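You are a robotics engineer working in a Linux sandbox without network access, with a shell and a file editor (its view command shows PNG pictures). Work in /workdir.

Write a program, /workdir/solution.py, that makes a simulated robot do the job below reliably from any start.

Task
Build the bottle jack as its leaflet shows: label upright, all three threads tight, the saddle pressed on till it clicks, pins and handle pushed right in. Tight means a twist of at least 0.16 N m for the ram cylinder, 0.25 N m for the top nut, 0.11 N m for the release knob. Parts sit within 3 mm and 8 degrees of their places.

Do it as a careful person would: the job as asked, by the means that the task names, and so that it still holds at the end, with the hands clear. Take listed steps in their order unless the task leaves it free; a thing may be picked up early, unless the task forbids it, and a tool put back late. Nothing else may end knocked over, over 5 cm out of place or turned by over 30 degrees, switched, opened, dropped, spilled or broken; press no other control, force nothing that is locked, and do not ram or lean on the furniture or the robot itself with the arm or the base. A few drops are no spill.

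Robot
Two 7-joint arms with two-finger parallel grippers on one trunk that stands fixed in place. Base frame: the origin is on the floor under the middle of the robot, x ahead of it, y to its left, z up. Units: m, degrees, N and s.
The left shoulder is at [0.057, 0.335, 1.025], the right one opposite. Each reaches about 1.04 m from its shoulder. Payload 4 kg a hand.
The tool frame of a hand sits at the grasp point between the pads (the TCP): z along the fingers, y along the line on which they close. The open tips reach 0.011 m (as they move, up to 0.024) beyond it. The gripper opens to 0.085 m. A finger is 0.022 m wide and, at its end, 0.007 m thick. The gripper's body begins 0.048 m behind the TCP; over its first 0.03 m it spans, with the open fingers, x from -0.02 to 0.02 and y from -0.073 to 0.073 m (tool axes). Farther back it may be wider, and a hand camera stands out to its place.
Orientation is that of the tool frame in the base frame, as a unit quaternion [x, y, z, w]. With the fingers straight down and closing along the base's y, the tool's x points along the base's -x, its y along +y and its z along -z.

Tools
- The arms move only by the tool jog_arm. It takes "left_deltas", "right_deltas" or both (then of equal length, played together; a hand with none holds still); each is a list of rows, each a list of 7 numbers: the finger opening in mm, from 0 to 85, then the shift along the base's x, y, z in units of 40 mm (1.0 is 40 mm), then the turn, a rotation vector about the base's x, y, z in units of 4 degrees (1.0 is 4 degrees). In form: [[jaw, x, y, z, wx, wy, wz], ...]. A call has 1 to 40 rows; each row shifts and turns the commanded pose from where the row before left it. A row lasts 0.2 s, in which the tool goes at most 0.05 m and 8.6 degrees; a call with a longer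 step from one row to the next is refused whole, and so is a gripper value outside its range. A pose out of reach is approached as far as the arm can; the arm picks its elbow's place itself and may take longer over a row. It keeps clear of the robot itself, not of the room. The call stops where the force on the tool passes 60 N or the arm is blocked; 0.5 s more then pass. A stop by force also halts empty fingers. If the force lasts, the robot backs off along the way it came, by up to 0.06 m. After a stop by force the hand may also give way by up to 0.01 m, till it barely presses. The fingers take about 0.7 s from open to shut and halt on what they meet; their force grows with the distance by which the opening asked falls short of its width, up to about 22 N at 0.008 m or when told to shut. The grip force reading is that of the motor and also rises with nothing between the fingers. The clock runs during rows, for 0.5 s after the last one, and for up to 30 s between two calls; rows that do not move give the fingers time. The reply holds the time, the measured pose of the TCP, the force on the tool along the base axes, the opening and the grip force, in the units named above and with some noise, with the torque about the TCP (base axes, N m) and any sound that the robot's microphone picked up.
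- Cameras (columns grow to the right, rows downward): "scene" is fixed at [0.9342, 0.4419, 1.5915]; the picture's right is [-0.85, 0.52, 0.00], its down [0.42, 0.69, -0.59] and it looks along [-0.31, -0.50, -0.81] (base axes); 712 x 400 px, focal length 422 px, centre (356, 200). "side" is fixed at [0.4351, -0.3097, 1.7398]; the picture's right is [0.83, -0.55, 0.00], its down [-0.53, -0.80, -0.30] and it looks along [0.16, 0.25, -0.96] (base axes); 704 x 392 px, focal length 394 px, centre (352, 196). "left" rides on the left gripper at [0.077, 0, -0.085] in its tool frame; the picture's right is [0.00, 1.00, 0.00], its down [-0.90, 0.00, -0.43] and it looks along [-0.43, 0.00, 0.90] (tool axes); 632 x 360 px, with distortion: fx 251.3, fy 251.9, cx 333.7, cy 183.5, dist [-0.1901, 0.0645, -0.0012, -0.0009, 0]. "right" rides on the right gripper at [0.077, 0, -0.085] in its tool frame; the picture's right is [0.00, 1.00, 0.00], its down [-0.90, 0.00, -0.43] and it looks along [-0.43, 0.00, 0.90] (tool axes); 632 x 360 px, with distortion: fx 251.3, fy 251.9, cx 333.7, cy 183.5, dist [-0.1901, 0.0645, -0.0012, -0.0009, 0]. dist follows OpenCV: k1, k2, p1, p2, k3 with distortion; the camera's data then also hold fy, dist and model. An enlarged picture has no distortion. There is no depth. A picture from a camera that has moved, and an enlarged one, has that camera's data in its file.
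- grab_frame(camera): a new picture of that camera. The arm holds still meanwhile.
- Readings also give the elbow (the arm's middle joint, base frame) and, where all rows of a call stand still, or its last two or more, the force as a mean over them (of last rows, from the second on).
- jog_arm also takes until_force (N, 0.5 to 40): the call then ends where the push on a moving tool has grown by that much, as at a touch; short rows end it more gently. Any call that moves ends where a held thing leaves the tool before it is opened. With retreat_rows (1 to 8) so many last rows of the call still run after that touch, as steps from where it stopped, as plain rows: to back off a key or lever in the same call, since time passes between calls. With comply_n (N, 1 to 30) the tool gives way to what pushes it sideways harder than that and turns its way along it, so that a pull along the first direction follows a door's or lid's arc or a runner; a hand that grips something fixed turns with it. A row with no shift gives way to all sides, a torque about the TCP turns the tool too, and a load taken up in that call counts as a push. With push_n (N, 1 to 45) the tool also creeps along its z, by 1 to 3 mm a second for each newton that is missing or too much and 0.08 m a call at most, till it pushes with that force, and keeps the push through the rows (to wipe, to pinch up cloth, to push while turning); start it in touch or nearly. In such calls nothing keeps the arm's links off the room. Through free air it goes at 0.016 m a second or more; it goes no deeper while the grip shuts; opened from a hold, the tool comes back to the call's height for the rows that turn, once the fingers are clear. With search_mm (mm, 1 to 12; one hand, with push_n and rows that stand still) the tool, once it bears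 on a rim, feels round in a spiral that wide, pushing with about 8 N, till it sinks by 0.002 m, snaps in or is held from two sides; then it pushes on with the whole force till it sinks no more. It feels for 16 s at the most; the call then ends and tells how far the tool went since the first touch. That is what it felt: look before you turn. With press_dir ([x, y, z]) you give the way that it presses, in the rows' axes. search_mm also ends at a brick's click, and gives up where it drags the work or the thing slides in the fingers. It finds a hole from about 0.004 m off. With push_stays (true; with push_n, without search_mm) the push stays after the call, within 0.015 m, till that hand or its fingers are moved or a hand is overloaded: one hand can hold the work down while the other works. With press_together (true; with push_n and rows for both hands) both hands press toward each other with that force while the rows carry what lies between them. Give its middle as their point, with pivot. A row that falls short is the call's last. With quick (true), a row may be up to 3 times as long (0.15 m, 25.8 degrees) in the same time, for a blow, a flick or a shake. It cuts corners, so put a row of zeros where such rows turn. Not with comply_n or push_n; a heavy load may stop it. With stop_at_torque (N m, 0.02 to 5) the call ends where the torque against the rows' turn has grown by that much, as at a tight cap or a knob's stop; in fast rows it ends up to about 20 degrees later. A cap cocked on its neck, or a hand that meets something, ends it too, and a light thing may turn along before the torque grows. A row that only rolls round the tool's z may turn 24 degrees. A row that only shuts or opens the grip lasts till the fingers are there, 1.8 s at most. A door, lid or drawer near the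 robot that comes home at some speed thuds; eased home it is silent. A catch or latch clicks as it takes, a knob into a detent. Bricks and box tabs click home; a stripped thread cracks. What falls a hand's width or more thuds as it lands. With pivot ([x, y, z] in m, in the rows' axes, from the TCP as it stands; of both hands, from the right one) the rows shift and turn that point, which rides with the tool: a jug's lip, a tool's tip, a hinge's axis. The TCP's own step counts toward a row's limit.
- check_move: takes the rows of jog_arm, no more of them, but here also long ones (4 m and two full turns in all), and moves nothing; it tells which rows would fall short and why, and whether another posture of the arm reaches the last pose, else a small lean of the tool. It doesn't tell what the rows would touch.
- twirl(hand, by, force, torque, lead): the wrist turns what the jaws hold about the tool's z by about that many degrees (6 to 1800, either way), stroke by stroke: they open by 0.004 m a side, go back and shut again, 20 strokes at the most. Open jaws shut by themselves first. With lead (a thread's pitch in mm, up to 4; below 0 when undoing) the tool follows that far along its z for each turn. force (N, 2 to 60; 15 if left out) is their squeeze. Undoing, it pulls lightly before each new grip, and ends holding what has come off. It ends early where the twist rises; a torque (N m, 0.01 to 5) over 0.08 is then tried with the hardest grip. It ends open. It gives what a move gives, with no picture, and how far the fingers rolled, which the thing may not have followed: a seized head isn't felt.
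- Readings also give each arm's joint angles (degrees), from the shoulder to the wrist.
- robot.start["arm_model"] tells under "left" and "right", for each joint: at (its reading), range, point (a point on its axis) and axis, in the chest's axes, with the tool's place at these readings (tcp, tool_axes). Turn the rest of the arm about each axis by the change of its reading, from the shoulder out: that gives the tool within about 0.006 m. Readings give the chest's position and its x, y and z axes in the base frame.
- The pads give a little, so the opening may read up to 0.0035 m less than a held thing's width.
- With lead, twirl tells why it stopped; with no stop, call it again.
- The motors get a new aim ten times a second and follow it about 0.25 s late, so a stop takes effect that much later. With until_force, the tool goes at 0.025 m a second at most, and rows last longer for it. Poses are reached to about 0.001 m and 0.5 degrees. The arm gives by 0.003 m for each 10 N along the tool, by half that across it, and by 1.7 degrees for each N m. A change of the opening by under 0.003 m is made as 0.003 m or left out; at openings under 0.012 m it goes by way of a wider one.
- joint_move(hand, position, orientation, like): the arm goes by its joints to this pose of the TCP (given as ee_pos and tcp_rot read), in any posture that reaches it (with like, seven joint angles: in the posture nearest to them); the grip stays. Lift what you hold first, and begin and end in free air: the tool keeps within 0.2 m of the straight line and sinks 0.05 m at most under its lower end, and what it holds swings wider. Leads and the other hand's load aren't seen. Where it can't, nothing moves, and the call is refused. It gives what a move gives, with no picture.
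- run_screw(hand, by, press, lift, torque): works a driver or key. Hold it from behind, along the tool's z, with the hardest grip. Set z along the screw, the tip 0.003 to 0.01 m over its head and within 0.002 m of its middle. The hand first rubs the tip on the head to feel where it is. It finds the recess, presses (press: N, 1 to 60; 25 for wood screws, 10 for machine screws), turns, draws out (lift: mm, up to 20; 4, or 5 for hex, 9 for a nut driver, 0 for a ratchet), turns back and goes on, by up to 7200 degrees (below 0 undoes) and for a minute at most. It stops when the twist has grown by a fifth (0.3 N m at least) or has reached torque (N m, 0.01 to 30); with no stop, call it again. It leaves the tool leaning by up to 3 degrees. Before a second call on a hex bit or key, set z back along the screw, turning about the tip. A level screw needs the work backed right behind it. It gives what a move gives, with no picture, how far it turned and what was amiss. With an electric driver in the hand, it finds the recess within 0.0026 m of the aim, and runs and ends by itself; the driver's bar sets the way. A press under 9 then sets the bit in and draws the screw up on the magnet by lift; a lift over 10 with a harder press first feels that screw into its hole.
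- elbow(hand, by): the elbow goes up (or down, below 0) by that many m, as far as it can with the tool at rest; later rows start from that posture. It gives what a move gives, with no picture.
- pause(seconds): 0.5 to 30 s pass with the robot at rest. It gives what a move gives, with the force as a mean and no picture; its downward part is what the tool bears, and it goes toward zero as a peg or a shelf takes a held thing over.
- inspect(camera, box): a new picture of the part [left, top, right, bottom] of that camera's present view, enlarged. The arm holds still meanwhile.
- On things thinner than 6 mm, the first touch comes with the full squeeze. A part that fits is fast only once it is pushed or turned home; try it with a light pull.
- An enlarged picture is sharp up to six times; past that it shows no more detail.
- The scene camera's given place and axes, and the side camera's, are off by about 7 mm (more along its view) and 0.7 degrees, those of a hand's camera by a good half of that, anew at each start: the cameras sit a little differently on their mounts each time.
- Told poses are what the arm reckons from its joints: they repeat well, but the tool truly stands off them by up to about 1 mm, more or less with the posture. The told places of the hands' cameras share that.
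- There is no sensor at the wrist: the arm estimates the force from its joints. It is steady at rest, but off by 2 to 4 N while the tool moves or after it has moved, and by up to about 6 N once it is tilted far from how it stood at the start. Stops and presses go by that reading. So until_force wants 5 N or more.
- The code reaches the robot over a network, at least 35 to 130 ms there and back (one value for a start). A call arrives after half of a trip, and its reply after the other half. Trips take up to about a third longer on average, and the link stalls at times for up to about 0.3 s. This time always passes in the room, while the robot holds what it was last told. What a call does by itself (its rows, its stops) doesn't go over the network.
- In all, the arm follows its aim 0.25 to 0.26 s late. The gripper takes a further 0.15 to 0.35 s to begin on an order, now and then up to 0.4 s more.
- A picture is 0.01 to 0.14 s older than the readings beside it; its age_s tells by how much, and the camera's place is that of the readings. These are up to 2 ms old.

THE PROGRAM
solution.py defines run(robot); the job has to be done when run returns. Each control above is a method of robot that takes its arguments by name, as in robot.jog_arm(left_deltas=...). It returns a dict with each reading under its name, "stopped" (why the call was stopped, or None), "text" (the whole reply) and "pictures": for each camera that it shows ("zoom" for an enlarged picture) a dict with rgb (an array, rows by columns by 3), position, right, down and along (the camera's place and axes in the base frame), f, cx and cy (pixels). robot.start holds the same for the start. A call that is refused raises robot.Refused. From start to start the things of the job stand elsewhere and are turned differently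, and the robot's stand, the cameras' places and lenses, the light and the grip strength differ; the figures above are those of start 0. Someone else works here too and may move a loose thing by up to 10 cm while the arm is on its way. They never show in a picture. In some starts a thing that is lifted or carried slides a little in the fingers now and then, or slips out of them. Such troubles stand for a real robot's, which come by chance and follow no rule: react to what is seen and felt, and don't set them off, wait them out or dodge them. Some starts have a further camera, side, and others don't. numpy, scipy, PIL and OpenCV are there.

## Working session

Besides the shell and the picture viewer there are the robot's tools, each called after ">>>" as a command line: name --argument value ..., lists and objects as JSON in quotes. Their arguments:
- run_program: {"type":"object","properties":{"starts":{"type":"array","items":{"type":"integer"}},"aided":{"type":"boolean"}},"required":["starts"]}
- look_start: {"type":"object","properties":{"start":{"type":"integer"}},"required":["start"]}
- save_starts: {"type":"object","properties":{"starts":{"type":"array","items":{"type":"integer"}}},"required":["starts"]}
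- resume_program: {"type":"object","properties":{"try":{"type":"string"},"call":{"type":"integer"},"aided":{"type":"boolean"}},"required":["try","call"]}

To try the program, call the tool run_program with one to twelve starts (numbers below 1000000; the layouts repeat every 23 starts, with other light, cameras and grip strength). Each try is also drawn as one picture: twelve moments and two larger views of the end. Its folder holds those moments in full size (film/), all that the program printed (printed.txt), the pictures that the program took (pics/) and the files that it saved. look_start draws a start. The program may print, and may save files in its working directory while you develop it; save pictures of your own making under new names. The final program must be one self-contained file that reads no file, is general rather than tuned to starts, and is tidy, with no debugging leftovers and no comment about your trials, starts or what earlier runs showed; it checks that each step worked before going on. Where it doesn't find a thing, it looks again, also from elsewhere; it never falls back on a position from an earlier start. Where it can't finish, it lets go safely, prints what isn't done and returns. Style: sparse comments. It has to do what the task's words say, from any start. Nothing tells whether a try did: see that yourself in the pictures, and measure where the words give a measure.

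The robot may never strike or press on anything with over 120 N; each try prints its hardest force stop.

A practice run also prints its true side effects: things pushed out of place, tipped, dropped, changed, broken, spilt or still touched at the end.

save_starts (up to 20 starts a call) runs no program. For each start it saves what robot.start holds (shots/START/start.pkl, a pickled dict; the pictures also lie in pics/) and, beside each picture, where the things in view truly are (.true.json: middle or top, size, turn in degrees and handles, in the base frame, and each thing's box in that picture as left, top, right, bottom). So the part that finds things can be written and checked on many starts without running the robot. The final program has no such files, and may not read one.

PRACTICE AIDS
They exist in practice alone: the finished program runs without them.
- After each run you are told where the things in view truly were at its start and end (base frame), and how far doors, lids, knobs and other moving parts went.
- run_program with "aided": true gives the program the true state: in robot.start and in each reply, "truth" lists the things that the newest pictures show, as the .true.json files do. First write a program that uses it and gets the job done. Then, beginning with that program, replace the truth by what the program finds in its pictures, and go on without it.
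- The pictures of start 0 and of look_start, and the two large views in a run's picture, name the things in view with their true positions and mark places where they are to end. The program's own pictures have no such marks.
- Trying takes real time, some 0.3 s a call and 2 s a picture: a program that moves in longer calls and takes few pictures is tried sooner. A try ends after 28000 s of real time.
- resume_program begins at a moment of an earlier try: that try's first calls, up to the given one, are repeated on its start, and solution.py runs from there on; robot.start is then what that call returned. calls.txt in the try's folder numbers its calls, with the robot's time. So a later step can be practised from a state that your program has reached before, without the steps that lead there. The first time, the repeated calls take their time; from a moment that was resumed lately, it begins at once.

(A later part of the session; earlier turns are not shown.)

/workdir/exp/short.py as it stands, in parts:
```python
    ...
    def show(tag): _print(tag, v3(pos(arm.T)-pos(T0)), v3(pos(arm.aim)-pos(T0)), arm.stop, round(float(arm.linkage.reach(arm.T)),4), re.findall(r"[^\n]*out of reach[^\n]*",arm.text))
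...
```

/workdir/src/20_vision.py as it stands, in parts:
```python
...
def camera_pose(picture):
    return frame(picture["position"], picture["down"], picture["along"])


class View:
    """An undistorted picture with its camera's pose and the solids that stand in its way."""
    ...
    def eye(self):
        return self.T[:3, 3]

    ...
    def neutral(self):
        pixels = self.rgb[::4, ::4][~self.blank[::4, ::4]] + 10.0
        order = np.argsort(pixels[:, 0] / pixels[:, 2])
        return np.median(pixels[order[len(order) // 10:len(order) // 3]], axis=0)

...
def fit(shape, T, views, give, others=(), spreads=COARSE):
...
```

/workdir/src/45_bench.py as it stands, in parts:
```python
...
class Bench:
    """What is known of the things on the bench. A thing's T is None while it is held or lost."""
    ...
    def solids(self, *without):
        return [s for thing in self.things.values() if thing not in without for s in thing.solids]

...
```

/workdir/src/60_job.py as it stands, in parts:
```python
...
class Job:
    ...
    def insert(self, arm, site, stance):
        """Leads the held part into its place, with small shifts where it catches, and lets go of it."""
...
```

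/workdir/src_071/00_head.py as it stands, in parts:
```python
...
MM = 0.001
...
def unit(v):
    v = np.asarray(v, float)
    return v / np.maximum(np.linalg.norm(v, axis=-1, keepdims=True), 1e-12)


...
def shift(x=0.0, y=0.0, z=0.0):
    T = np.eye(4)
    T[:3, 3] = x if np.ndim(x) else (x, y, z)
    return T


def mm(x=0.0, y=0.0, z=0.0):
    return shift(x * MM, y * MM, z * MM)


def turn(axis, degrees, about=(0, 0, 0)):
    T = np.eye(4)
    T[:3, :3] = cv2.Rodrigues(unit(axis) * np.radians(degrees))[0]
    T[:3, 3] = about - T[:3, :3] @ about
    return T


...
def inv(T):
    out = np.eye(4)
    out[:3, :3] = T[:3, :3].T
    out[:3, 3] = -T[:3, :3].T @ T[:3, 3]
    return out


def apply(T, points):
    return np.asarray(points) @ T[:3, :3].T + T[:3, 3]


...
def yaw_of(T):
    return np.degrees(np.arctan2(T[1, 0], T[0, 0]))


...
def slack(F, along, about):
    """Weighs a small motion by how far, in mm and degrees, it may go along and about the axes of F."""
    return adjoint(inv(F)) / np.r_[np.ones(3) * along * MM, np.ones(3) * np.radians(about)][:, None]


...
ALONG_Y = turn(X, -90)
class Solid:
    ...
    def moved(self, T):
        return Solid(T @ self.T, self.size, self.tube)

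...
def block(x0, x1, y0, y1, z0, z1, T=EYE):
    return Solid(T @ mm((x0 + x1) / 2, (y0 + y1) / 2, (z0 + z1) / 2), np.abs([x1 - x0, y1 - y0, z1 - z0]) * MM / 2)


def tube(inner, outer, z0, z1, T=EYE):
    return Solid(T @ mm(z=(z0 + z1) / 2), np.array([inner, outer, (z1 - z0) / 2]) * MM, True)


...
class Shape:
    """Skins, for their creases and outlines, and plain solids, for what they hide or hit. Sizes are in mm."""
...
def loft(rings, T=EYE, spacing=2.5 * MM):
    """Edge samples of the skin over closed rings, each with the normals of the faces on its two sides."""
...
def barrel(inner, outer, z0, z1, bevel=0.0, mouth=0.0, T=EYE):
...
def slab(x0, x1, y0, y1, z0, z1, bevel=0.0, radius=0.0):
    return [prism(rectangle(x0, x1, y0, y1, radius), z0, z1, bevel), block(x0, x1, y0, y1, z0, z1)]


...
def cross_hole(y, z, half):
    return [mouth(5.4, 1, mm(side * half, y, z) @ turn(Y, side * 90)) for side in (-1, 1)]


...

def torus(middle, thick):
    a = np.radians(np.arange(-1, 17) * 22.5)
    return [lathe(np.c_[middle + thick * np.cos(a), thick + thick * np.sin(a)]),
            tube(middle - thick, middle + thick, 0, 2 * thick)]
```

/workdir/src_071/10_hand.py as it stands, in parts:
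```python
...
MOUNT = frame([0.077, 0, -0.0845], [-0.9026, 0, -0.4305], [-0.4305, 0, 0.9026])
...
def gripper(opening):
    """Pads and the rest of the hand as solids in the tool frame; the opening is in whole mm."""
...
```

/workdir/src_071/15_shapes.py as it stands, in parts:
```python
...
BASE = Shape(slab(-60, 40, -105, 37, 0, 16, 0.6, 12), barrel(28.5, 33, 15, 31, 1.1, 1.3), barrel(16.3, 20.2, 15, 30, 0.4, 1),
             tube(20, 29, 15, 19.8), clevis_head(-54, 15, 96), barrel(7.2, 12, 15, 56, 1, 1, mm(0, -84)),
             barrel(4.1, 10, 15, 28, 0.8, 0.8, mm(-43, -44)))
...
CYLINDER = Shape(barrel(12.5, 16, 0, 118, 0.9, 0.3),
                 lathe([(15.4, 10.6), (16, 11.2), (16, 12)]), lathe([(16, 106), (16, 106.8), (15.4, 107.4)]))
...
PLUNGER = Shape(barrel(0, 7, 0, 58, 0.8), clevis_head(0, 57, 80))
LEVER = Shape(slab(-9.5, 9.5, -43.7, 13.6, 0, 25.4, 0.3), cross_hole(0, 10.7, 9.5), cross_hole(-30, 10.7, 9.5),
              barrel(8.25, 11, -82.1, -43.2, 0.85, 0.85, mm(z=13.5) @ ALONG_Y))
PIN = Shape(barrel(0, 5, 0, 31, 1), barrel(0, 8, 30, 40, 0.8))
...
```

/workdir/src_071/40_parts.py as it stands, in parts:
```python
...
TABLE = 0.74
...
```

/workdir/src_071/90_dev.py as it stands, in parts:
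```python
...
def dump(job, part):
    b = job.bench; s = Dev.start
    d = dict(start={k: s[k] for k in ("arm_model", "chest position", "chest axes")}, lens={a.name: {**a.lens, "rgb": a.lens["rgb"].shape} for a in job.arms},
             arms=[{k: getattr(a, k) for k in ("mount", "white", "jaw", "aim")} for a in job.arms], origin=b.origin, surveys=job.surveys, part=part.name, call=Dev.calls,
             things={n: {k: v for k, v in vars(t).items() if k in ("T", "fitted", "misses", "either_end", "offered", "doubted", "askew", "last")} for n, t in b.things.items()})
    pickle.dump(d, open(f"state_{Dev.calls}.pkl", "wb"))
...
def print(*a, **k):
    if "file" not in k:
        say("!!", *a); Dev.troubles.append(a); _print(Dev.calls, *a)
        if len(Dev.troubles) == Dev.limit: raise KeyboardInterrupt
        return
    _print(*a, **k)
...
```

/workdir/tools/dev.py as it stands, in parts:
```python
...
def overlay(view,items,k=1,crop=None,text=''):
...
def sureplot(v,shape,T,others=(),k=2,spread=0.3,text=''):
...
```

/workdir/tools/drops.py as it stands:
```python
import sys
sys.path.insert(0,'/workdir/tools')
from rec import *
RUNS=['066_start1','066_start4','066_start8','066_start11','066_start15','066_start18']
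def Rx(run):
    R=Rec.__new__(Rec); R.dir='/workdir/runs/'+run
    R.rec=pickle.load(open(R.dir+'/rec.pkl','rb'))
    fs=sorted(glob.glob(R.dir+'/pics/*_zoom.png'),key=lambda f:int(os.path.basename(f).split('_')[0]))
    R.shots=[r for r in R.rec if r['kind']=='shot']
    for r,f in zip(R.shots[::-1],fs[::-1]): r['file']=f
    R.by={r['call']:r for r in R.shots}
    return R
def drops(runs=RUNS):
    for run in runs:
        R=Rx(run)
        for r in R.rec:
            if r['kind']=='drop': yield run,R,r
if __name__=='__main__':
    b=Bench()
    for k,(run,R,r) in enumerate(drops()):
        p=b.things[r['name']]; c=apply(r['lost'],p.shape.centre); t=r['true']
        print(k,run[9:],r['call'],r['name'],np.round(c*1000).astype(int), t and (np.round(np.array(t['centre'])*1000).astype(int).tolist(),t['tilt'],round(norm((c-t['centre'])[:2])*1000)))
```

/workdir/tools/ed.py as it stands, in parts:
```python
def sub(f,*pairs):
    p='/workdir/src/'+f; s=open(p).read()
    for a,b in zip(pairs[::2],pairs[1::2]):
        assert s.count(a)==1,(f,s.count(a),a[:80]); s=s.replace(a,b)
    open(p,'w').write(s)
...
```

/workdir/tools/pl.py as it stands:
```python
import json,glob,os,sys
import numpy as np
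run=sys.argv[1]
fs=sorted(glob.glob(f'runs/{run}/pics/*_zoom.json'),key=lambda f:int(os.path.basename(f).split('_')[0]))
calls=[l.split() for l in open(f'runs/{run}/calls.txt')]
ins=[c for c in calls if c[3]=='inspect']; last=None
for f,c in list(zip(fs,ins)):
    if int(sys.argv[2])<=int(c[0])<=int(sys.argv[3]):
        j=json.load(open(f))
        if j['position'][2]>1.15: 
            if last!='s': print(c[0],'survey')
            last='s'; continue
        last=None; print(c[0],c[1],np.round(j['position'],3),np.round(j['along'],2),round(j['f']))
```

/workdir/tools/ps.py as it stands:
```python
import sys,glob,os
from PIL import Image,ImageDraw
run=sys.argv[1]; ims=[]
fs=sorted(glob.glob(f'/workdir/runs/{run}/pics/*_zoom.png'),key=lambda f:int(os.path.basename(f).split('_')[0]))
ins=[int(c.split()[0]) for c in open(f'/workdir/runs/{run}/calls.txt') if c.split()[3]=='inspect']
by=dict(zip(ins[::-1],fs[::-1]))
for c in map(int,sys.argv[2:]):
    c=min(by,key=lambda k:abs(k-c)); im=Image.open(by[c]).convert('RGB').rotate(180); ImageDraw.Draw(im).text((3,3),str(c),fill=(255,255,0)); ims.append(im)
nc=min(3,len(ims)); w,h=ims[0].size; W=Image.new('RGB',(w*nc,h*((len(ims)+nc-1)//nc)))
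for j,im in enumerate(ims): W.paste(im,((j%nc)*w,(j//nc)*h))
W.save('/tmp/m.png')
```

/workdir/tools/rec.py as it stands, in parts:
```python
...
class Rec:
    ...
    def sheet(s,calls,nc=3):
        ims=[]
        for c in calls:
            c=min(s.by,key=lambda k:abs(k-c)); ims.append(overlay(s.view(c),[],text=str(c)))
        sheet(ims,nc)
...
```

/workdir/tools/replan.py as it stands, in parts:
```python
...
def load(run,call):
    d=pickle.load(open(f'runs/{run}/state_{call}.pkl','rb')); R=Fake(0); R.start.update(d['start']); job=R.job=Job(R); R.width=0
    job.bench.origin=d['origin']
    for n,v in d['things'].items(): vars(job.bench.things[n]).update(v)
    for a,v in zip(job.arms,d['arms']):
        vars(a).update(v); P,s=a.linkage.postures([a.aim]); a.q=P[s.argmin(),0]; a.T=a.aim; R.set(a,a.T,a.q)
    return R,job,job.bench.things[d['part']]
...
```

View /tmp/m.png

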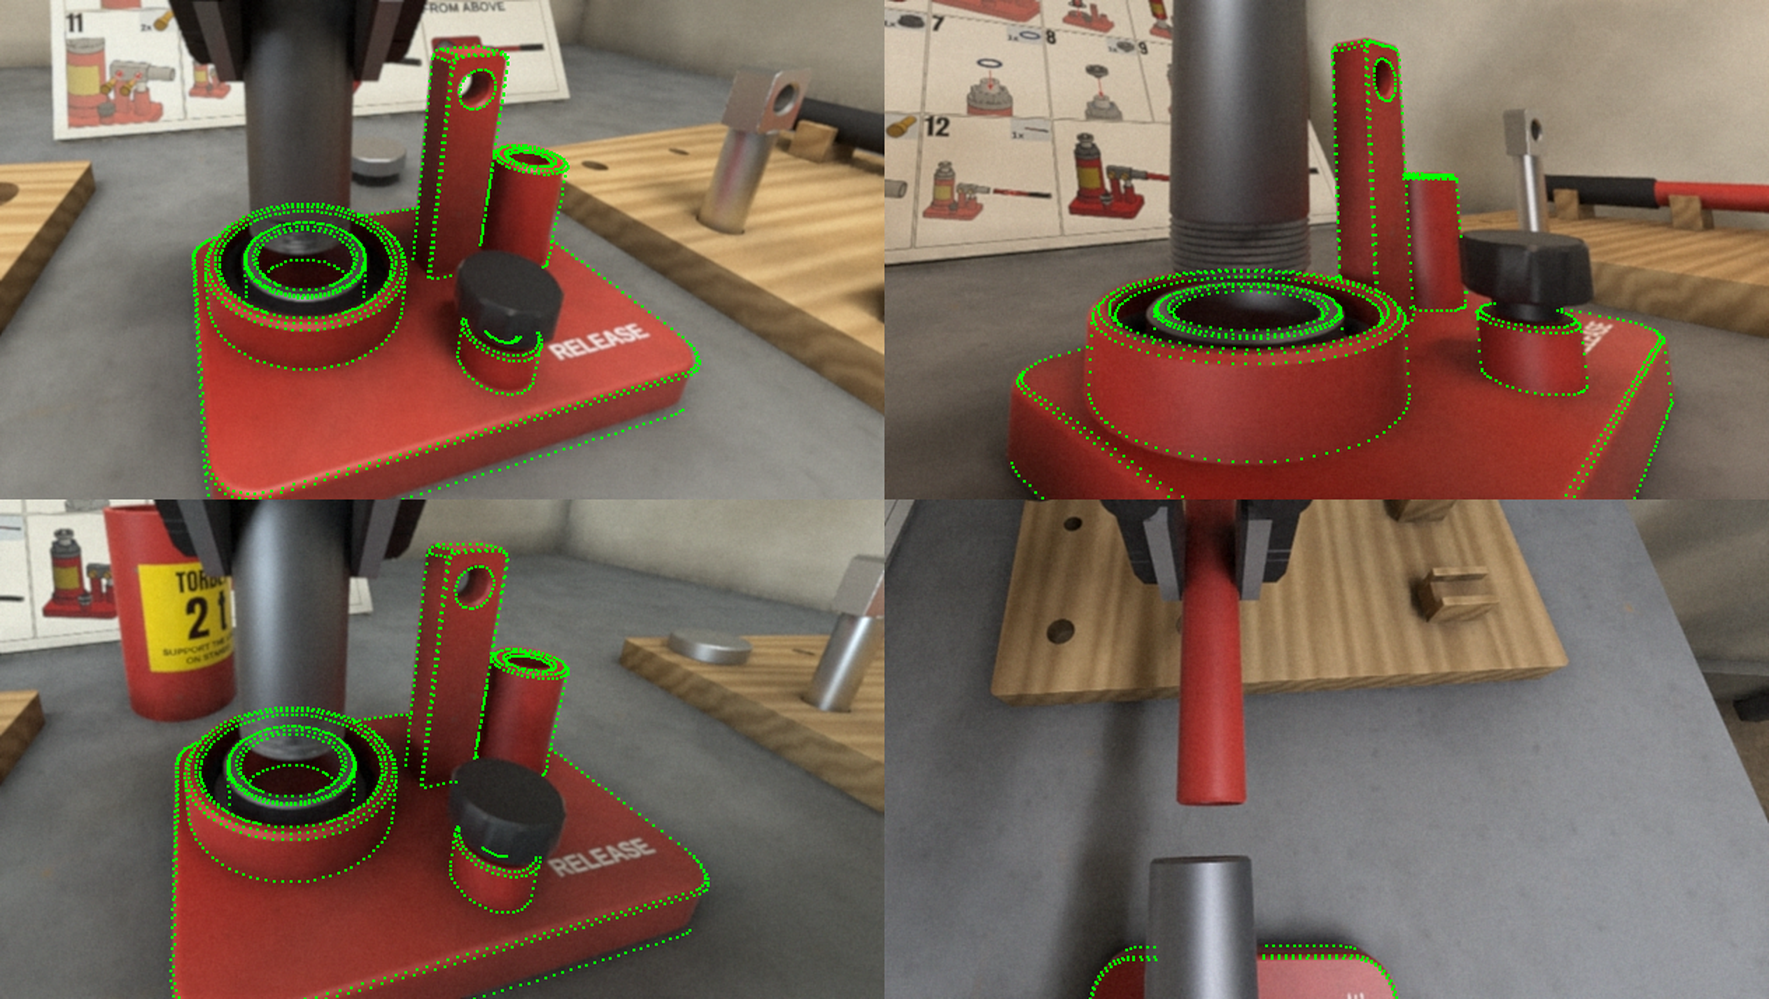

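```bash
cd /workdir && export OMP_NUM_THREADS=1 OPENBLAS_NUM_THREADS=1; cat > tools/plain.py <<'EOF'
import sys,json,os; sys.path.insert(0,'/workdir/tools')
from drops import *
def pview(run,call,opening=None):
    fs=sorted(glob.glob(f'/workdir/runs/{run}/pics/*_zoom.png'),key=lambda f:int(os.path.basename(f).split('_')[0]))
    ins=[int(c.split()[0]) for c in open(f'/workdir/runs/{run}/calls.txt') if c.split()[3]=='inspect']
    f=dict(zip(ins[::-1],fs[::-1]))[call]; j=json.load(open(f[:-3]+'json')); j['rgb']=np.array(Image.open(f).convert('RGB'))
    T=camera_pose(j); tool=T@inv(MOUNT); scr=[]
    if opening: pads,body=gripper(opening); scr=[s.moved(tool) for s in pads+body[:-3]]
    v=View(j,T,scr); v.tool=tool; v.white=v.neutral(); return v
EOF
cat > /tmp/t.py <<'EOF'
import sys; sys.path.insert(0,'tools')
from plain import *
ims=[]
for call in (226,227,266):
    v=pview('071_start107',call,42); b=Bench(); T=shift(0.598,-0.106,0.74)
    def oth(T):
        b.base.T=T
        for p in b.parts[:3]: p.T=T@p.goal@mm(z=p.drop*(p.shape is CYLINDER))
        return b.solids(b.base)
    fs=[fit(BASE,mm(x,y)@T,[v],slack(T,4,1.),oth(T)) for x,y in product((-6,-3,0,3,6),repeat=2)]
    f=max(fs,key=lambda f:f.score); f=fit(BASE,f.T,[v],slack(T,4,1.),oth(f.T)); print(call,round(f.score,2),show(inv(T)@f.T))
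    ims.append(sureplot(v,BASE,f.T,oth(f.T),k=2))
sheet(ims[1:],2)
EOF
python3 /tmp/t.py
```

```text
226 0.58 [ 1.9  -1.78 -7.2 ] rv [ 0.39 -0.05  1.13]
227 0.59 [ 1.85 -1.5  -7.26] rv [ 0.44 -0.06  1.18]
266 0.59 [ 1.66 -1.42 -7.02] rv [ 0.47 -0.1   1.18]
```

View /tmp/m.png

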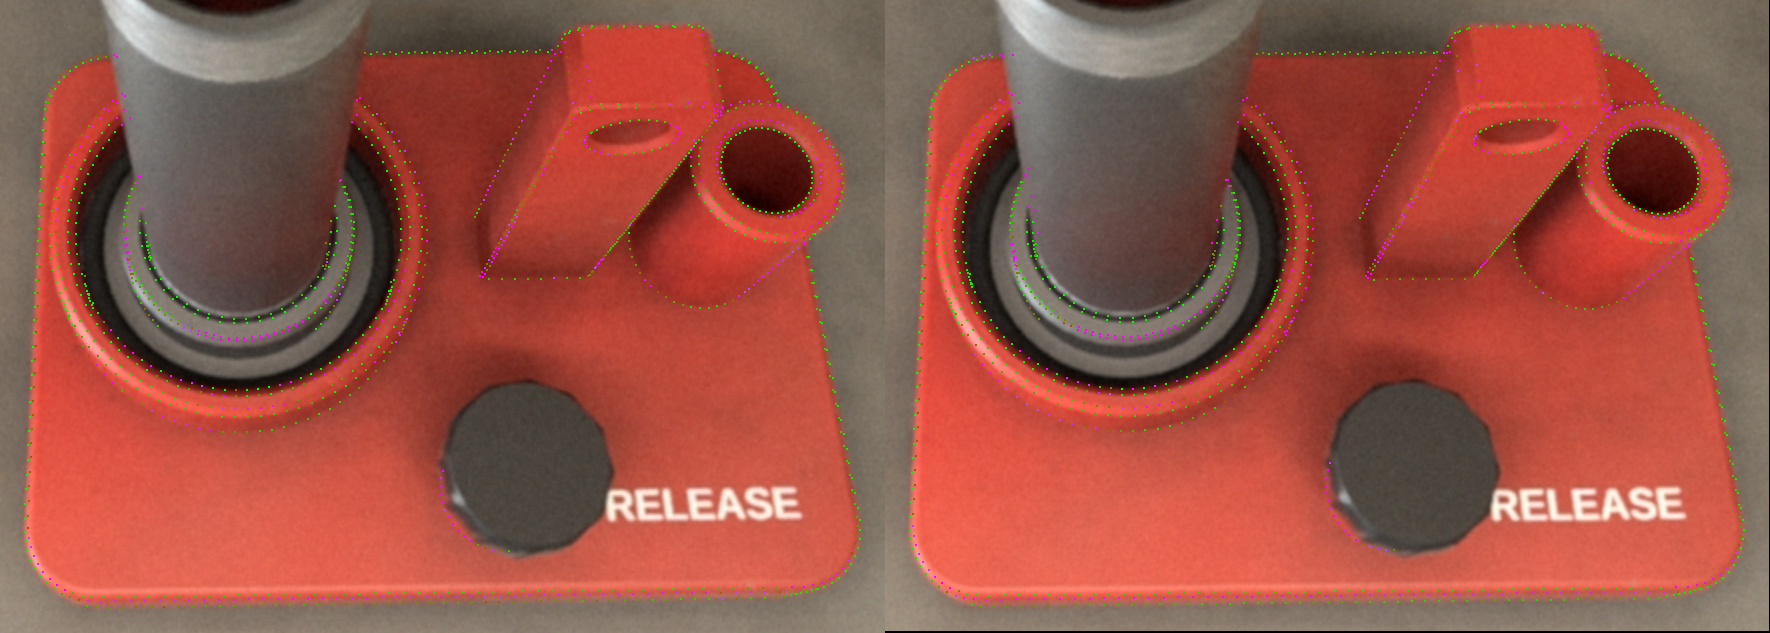

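```bash
cd /workdir && python3 tools/pl.py 071_start105 720 1812 | awk '$2=="survey" || ($3!="[" || $4<0.56 || $4>0.58)' | grep -v "\[ 0.57[0-9] -0.25" | head -70
```

```text
873 1652.4 [ 0.394 -0.037  0.931] [ 0.58 -0.   -0.81] 404
875 1653.4 [ 0.394 -0.036  0.916] [ 0.58 -0.   -0.81] 404
895 survey
922 1708.0 [ 0.404 -0.038  0.931] [ 0.32 -0.   -0.95] 722
1155 1954.1 [ 0.446 -0.142  0.847] [ 0.    0.82 -0.58] 415
1157 1955.3 [ 0.446 -0.141  0.831] [-0.    0.82 -0.58] 415
1177 survey
1212 2046.4 [ 0.445 -0.103  0.898] [ 0.01  0.43 -0.9 ] 448
1367 2227.6 [ 0.481 -0.06   0.923] [-0.2   0.13 -0.97] 343
1369 2228.6 [ 0.481 -0.06   0.908] [-0.2   0.13 -0.97] 343
1376 2238.3 [ 0.504 -0.069  0.898] [-0.38  0.21 -0.9 ] 451
1479 2347.4 [ 0.481 -0.055  0.914] [-0.18  0.1  -0.98] 321
1481 2348.4 [ 0.48  -0.055  0.898] [-0.18  0.1  -0.98] 321
1485 2353.3 [ 0.446 -0.095  0.916] [ 0.    0.35 -0.94] 350
1487 2354.3 [ 0.446 -0.095  0.901] [ 0.    0.35 -0.94] 350
1494 2364.0 [ 0.446 -0.102  0.898] [-0.    0.43 -0.9 ] 448
1517 survey
1583 2527.9 [ 0.373 -0.119  0.872] [ 0.    0.63 -0.78] 486
1606 2561.2 [ 0.366 -0.036  0.919] [ 0.76  0.   -0.65] 364
1608 2562.3 [ 0.366 -0.036  0.904] [ 0.76  0.   -0.65] 364
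1627 2593.1 [ 0.446 -0.082  0.93 ] [-0.    0.33 -0.94] 715
1647 2627.1 [ 0.601 -0.284  0.877] [-0.01  0.94 -0.35] 450
1648 2627.3 [ 0.601 -0.284  0.877] [-0.01  0.94 -0.35] 716
1653 2635.2 [ 0.531 -0.298  0.919] [-0.42  0.09 -0.9 ] 889
1660 2645.4 [ 0.6   -0.16   0.916] [-0.44  0.44 -0.78] 632
1662 2646.5 [ 0.615 -0.16   0.915] [-0.44  0.44 -0.78] 632
1663 2646.6 [ 0.615 -0.161  0.916] [-0.44  0.44 -0.78] 409
1664 2646.8 [ 0.615 -0.161  0.916] [-0.44  0.44 -0.78] 750
1668 2654.7 [ 0.648 -0.182  0.951] [-0.43  0.44 -0.79] 542
1669 2654.9 [ 0.649 -0.182  0.951] [-0.43  0.44 -0.79] 898
1674 2660.9 [ 0.591 -0.11   0.985] [-0.18 -0.   -0.98] 649
1680 2672.3 [ 0.592 -0.109  0.984] [-0.18 -0.   -0.98] 654
1681 2672.4 [ 0.591 -0.109  0.984] [-0.18 -0.   -0.98] 889
1685 2678.6 [ 0.52  -0.355  0.918] [-0.42  0.09 -0.9 ] 886
1692 2688.4 [ 0.6   -0.165  0.926] [-0.43  0.22 -0.87] 632
1694 2689.4 [ 0.615 -0.166  0.925] [-0.43  0.22 -0.87] 632
1695 2689.5 [ 0.615 -0.165  0.925] [-0.43  0.22 -0.87] 456
1696 2689.8 [ 0.615 -0.165  0.925] [-0.43  0.22 -0.87] 742
1700 2697.5 [ 0.65  -0.177  0.965] [-0.43  0.22 -0.87] 617
1701 2697.9 [ 0.65  -0.176  0.965] [-0.43  0.22 -0.87] 898
1705 2702.6 [ 0.592 -0.14   0.985] [-0.18 -0.   -0.98] 637
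1711 2713.8 [ 0.592 -0.139  0.985] [-0.18 -0.   -0.98] 638
1712 2713.9 [ 0.593 -0.139  0.985] [-0.18 -0.   -0.98] 897
1719 2725.4 [ 0.429 -0.406  0.921] [ 0.42 -0.08 -0.9 ] 290
1732 2750.6 [ 0.601 -0.206  0.931] [-0.   -0.43 -0.9 ] 254
1734 2751.8 [ 0.602 -0.191  0.931] [-0.   -0.43 -0.9 ] 254
1735 2752.0 [ 0.602 -0.191  0.931] [-0.   -0.43 -0.9 ] 298
1736 2752.1 [ 0.602 -0.191  0.931] [-0.   -0.43 -0.9 ] 659
1740 2761.1 [ 0.602 -0.142  0.972] [ 0.   -0.43 -0.9 ] 677
1741 2761.2 [ 0.602 -0.142  0.972] [ 0.   -0.43 -0.9 ] 323
1746 2767.0 [ 0.606 -0.34   0.972] [ 0.  -0.1 -1. ] 728
1752 2777.9 [ 0.606 -0.339  0.972] [-0.  -0.1 -1. ] 748
1753 2778.4 [ 0.606 -0.339  0.972] [-0.  -0.1 -1. ] 382
```

```bash
cd /workdir && python3 tools/ps.py 071_start105 875 922 1212 1369 1376 1494 1583 1608 1627
```

```text
(no output)
```

View /tmp/m.png

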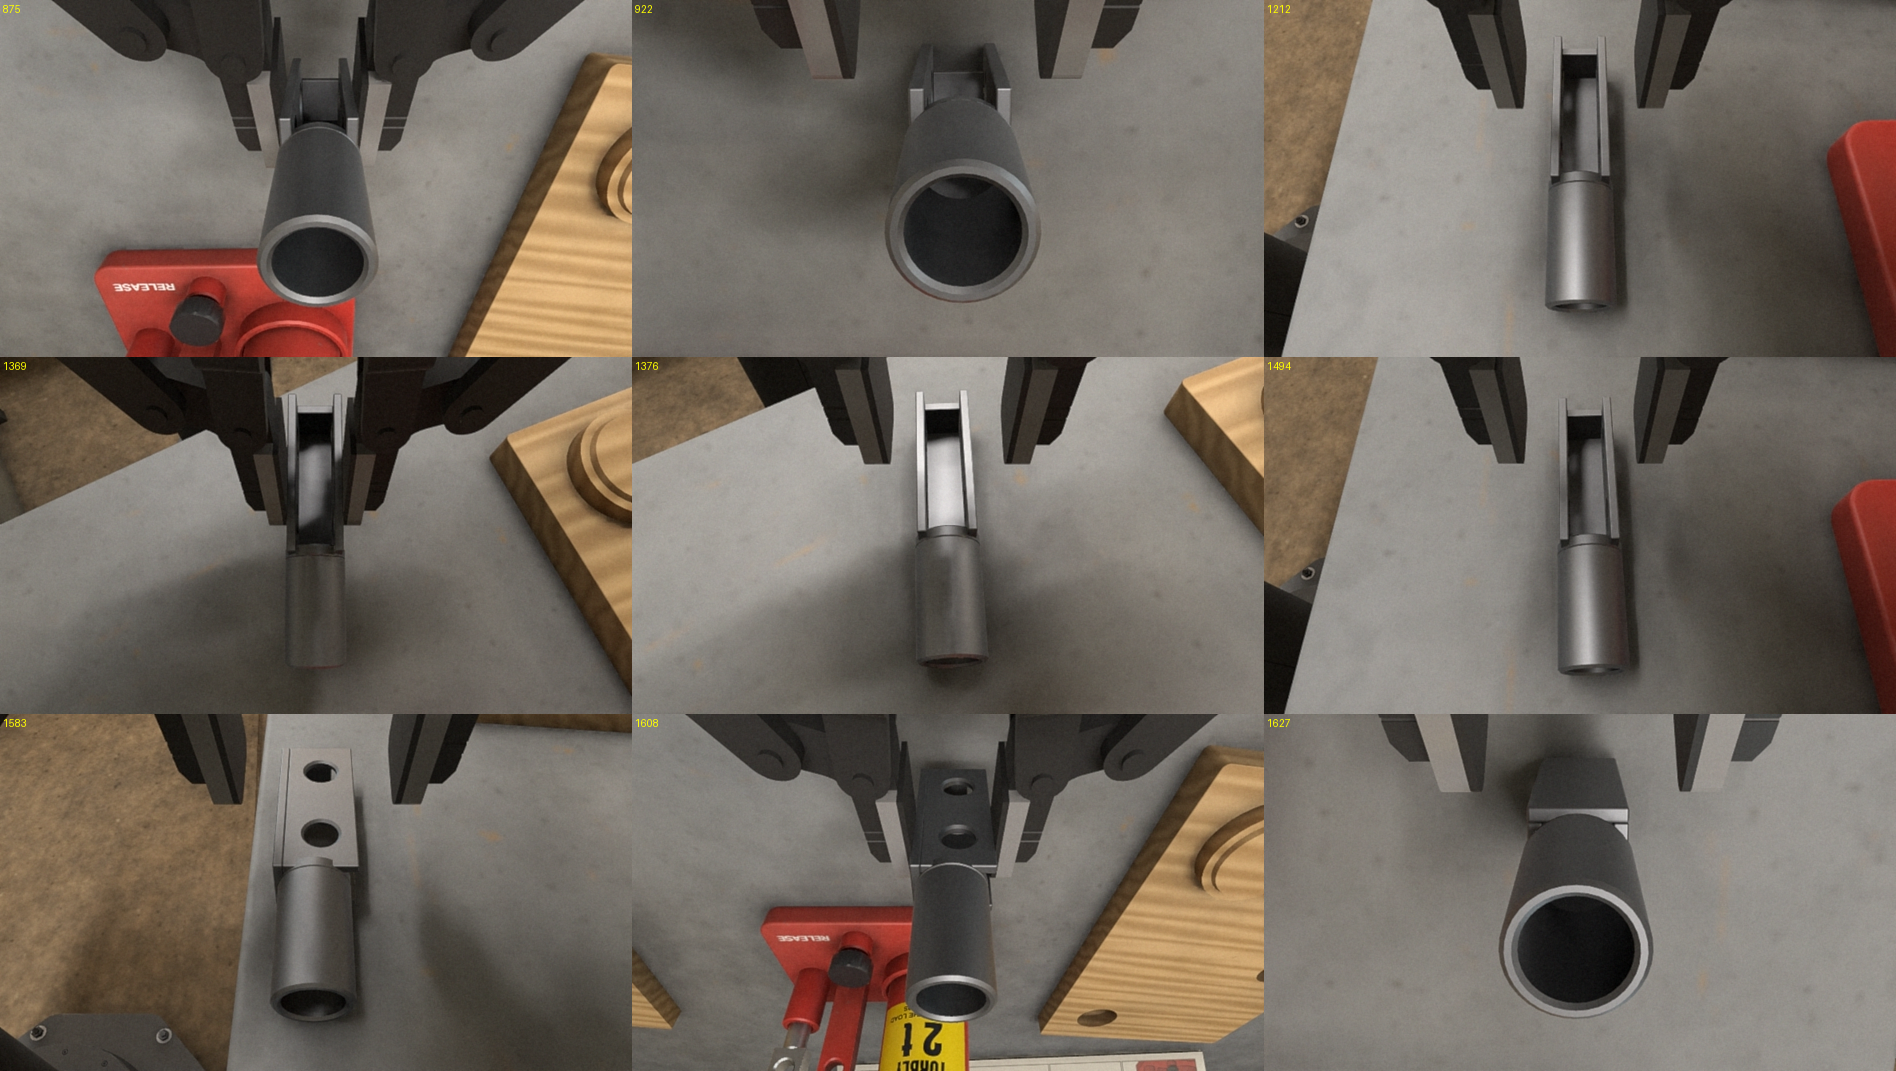

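```bash
cd /workdir && export OMP_NUM_THREADS=1 OPENBLAS_NUM_THREADS=1; cat > /tmp/lv.py <<'EOF'
import sys; sys.path.insert(0,'tools')
from plain import *
# lever poses in the plain pictures by search
out=[]
b=Bench(); p=b.things['lever']; ims=[]
for call,rest,op in ((587,0,31),(610,5,31),(922,5,31),(1212,3,31),(1376,3,31),(1494,3,31),(1583,1,37),(1627,5,31)):
    v=pview('071_start105',call,op); R=p.rests[rest][0]
    # guess: centre on the middle ray
    ray=v.T[:3,:3]@np.r_[(v.size/2-v.centre)/v.f,1]; h=TABLE+apply(R,LEVER.centre)[2]; c=v.eye+ray*(h-v.eye[2])/ray[2]
    y0=yaw_of(v.tool); fs=[]
    for a in range(0,360,90):
        for dx,dy in product((-4,0,4),repeat=2):
            T=shift(c[0]+dx*MM,c[1]+dy*MM,TABLE)@turn(Z,y0+a)@R
            fs.append(fit(LEVER,T,[v],slack(shift(c),(5,5,4),(1.5,1.5,4)),(),(4,2.5,1.5,.8,.45)))
    f=max(fs,key=lambda f:f.score); print(call,round(f.score,2),f.T[:3,2].round(2),unit(v.eye-apply(f.T,LEVER.centre))@f.T[:3,:3]); out.append((call,op,f.T)); ims.append(overlay(v,[(LEVER,f.T)],text=str(call)))
pickle.dump(out,open('/tmp/lv.pkl','wb')); sheet(ims,3)
EOF
python3 /tmp/lv.py
```

```text
587 0.67 [-0.   -0.01  1.  ] [ 0.003 -0.827  0.561]
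610 0.69 [-0.86  0.5  -0.  ] [ 0.002 -0.958 -0.287]
922 0.66 [ 1.   -0.01  0.01] [ 0.011 -0.966 -0.26 ]
1212 0.39 [-0.02 -0.03 -1.  ] [-0.038  0.444 -0.895]
1376 0.47 [-0.04 -0.01 -1.  ] [ 0.025 -0.41  -0.912]
1494 0.4 [-0.01 -0.   -1.  ] [ 0.032 -0.4   -0.916]
1583 0.41 [ 1. -0. -0.] [-0.756 -0.654  0.006]
1627 0.69 [-0.   -1.    0.01] [ 0.004 -0.955  0.298]
```

View /tmp/m.png

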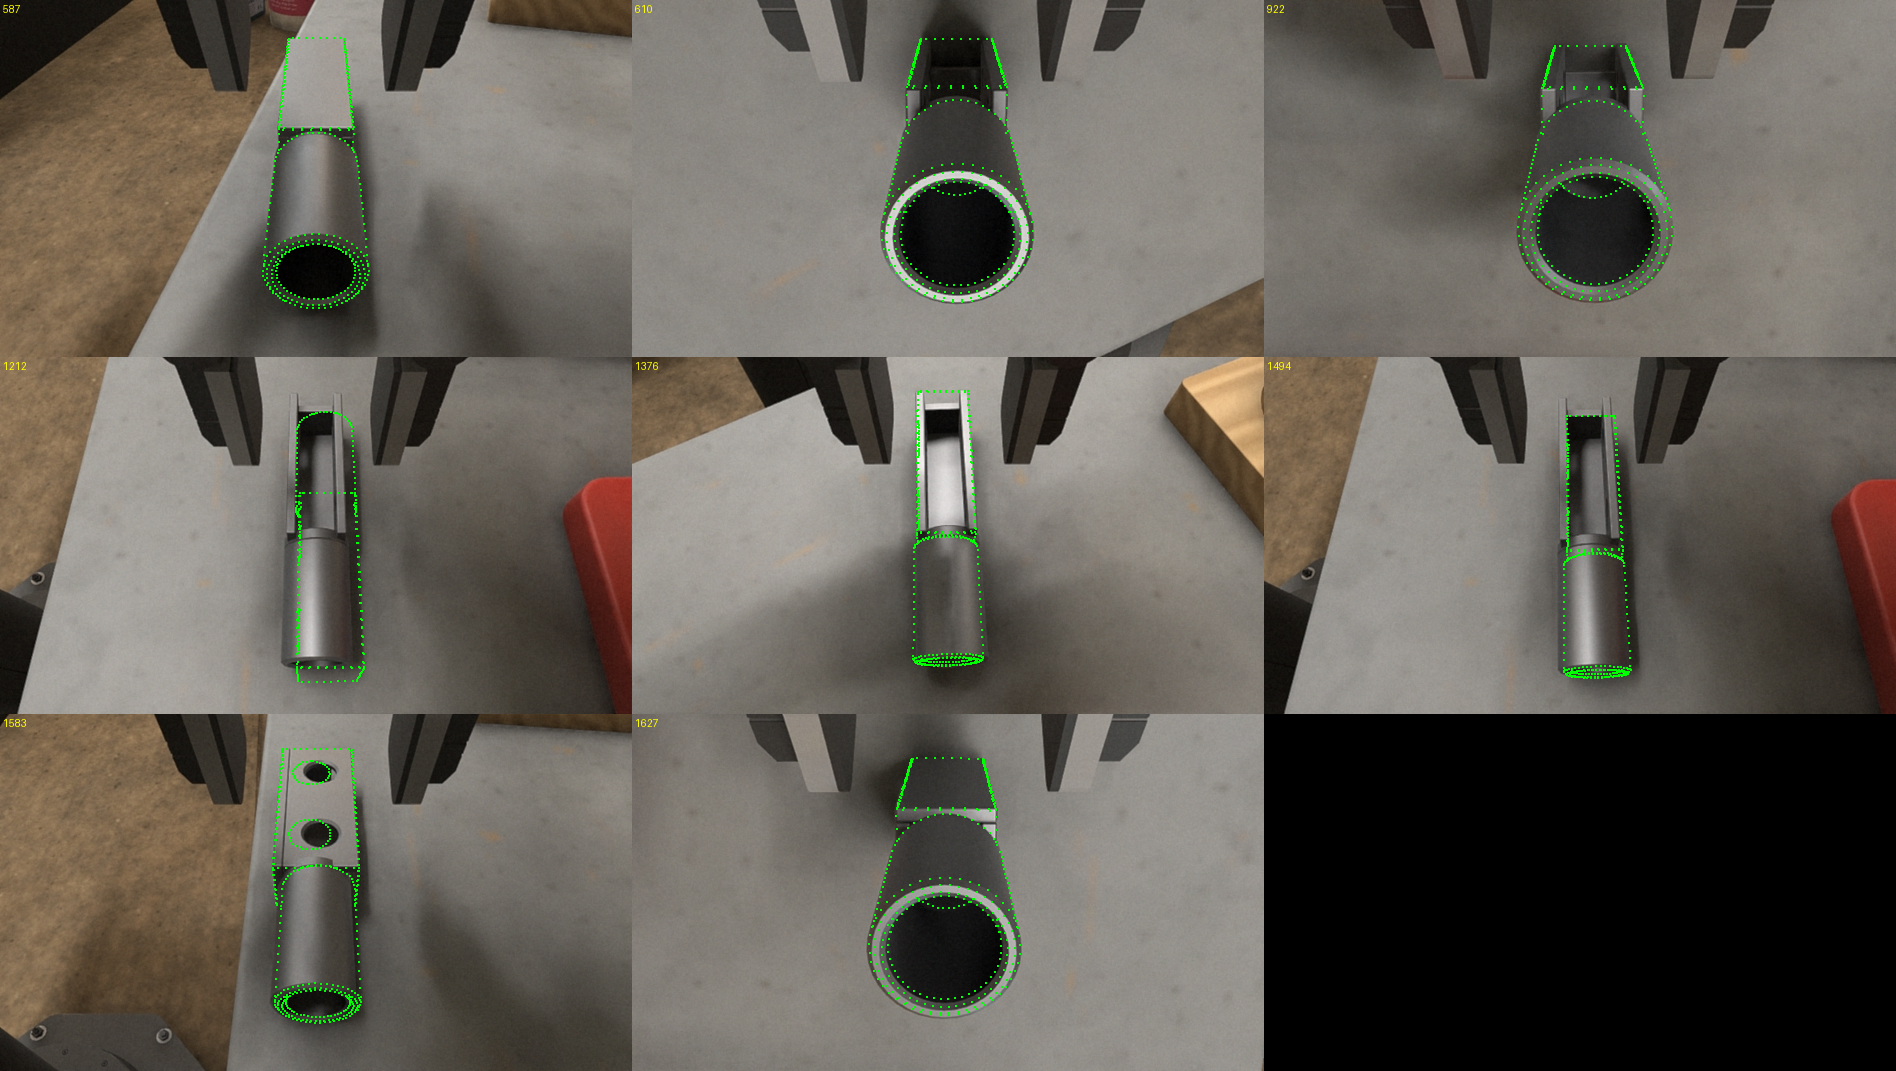

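```bash
cd /workdir && export OMP_NUM_THREADS=1 OPENBLAS_NUM_THREADS=1; cat > /tmp/e.py <<'EOF'
import sys
sys.path.insert(0,'tools')
from ed import *
sub('00_head.py',
"""def torus(middle, thick):""",
"""def channel(half, height, wall, y0, y1):
    \"\"\"Two cheeks and a roof, open at the bottom.\"\"\"
    def section(y, inset):
        outer, inner = half - inset, half - wall + inset
        corners = [(outer, height - inset), (outer, inset), (inner, inset), (inner, height - wall + inset)]
        return [(x, y, z) for x, z in corners] + [(-x, y, z) for x, z in corners[::-1]]
    skin = loft([section(y0, wall / 2), section(y0, 0), section(y1, 0), section(y1, wall / 2)])
    cheeks = [block(side * half, side * (half - wall), y0, y1, 0, height) for side in (-1, 1)]
    return [skin, *cheeks, block(-half, half, y0, y1, height - wall, height)]


def torus(middle, thick):""")
sub('15_shapes.py',
"""LEVER = Shape(slab(-9.5, 9.5, -43.7, 13.6, 0, 25.4, 0.3), cross_hole(0, 10.7, 9.5), cross_hole(-30, 10.7, 9.5),
              barrel(8.25, 11, -82.1, -43.2, 0.85, 0.85, mm(z=13.5) @ ALONG_Y))""",
"""LEVER = Shape(channel(9.5, 25.4, 3, -43.7, 13.6), slab(-6.5, 6.5, 10.6, 13.6, 5, 23),
              cross_hole(0, 10.7, 9.5), cross_hole(-30, 10.7, 9.5),
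              barrel(8.25, 11, -82.1, -43.2, 0.85, 0.85, mm(z=13.5) @ ALONG_Y), tube(0, 9, -44.7, -41.5, mm(z=13.5) @ ALONG_Y))""")
EOF
python3 /tmp/e.py; python3 /tmp/lv.py
```

```text
587 0.61 [-0.   -0.01  1.  ] [ 0.004 -0.828  0.56 ]
610 0.67 [ 0.86 -0.51  0.02] [-0.006 -0.951  0.308]
922 0.63 [ 1.   -0.01  0.  ] [ 0.01  -0.964 -0.264]
1212 0.59 [ 0.01 -0.02 -1.  ] [-0.011 -0.445 -0.896]
1376 0.65 [ 0.01 -0.01 -1.  ] [ 0.008 -0.445 -0.895]
1494 0.59 [ 0.   -0.01 -1.  ] [ 0.02  -0.423 -0.906]
1583 0.44 [ 1.   -0.01 -0.01] [-0.759 -0.651  0.008]
1627 0.67 [-0.01 -1.    0.01] [ 0.004 -0.954  0.299]
```

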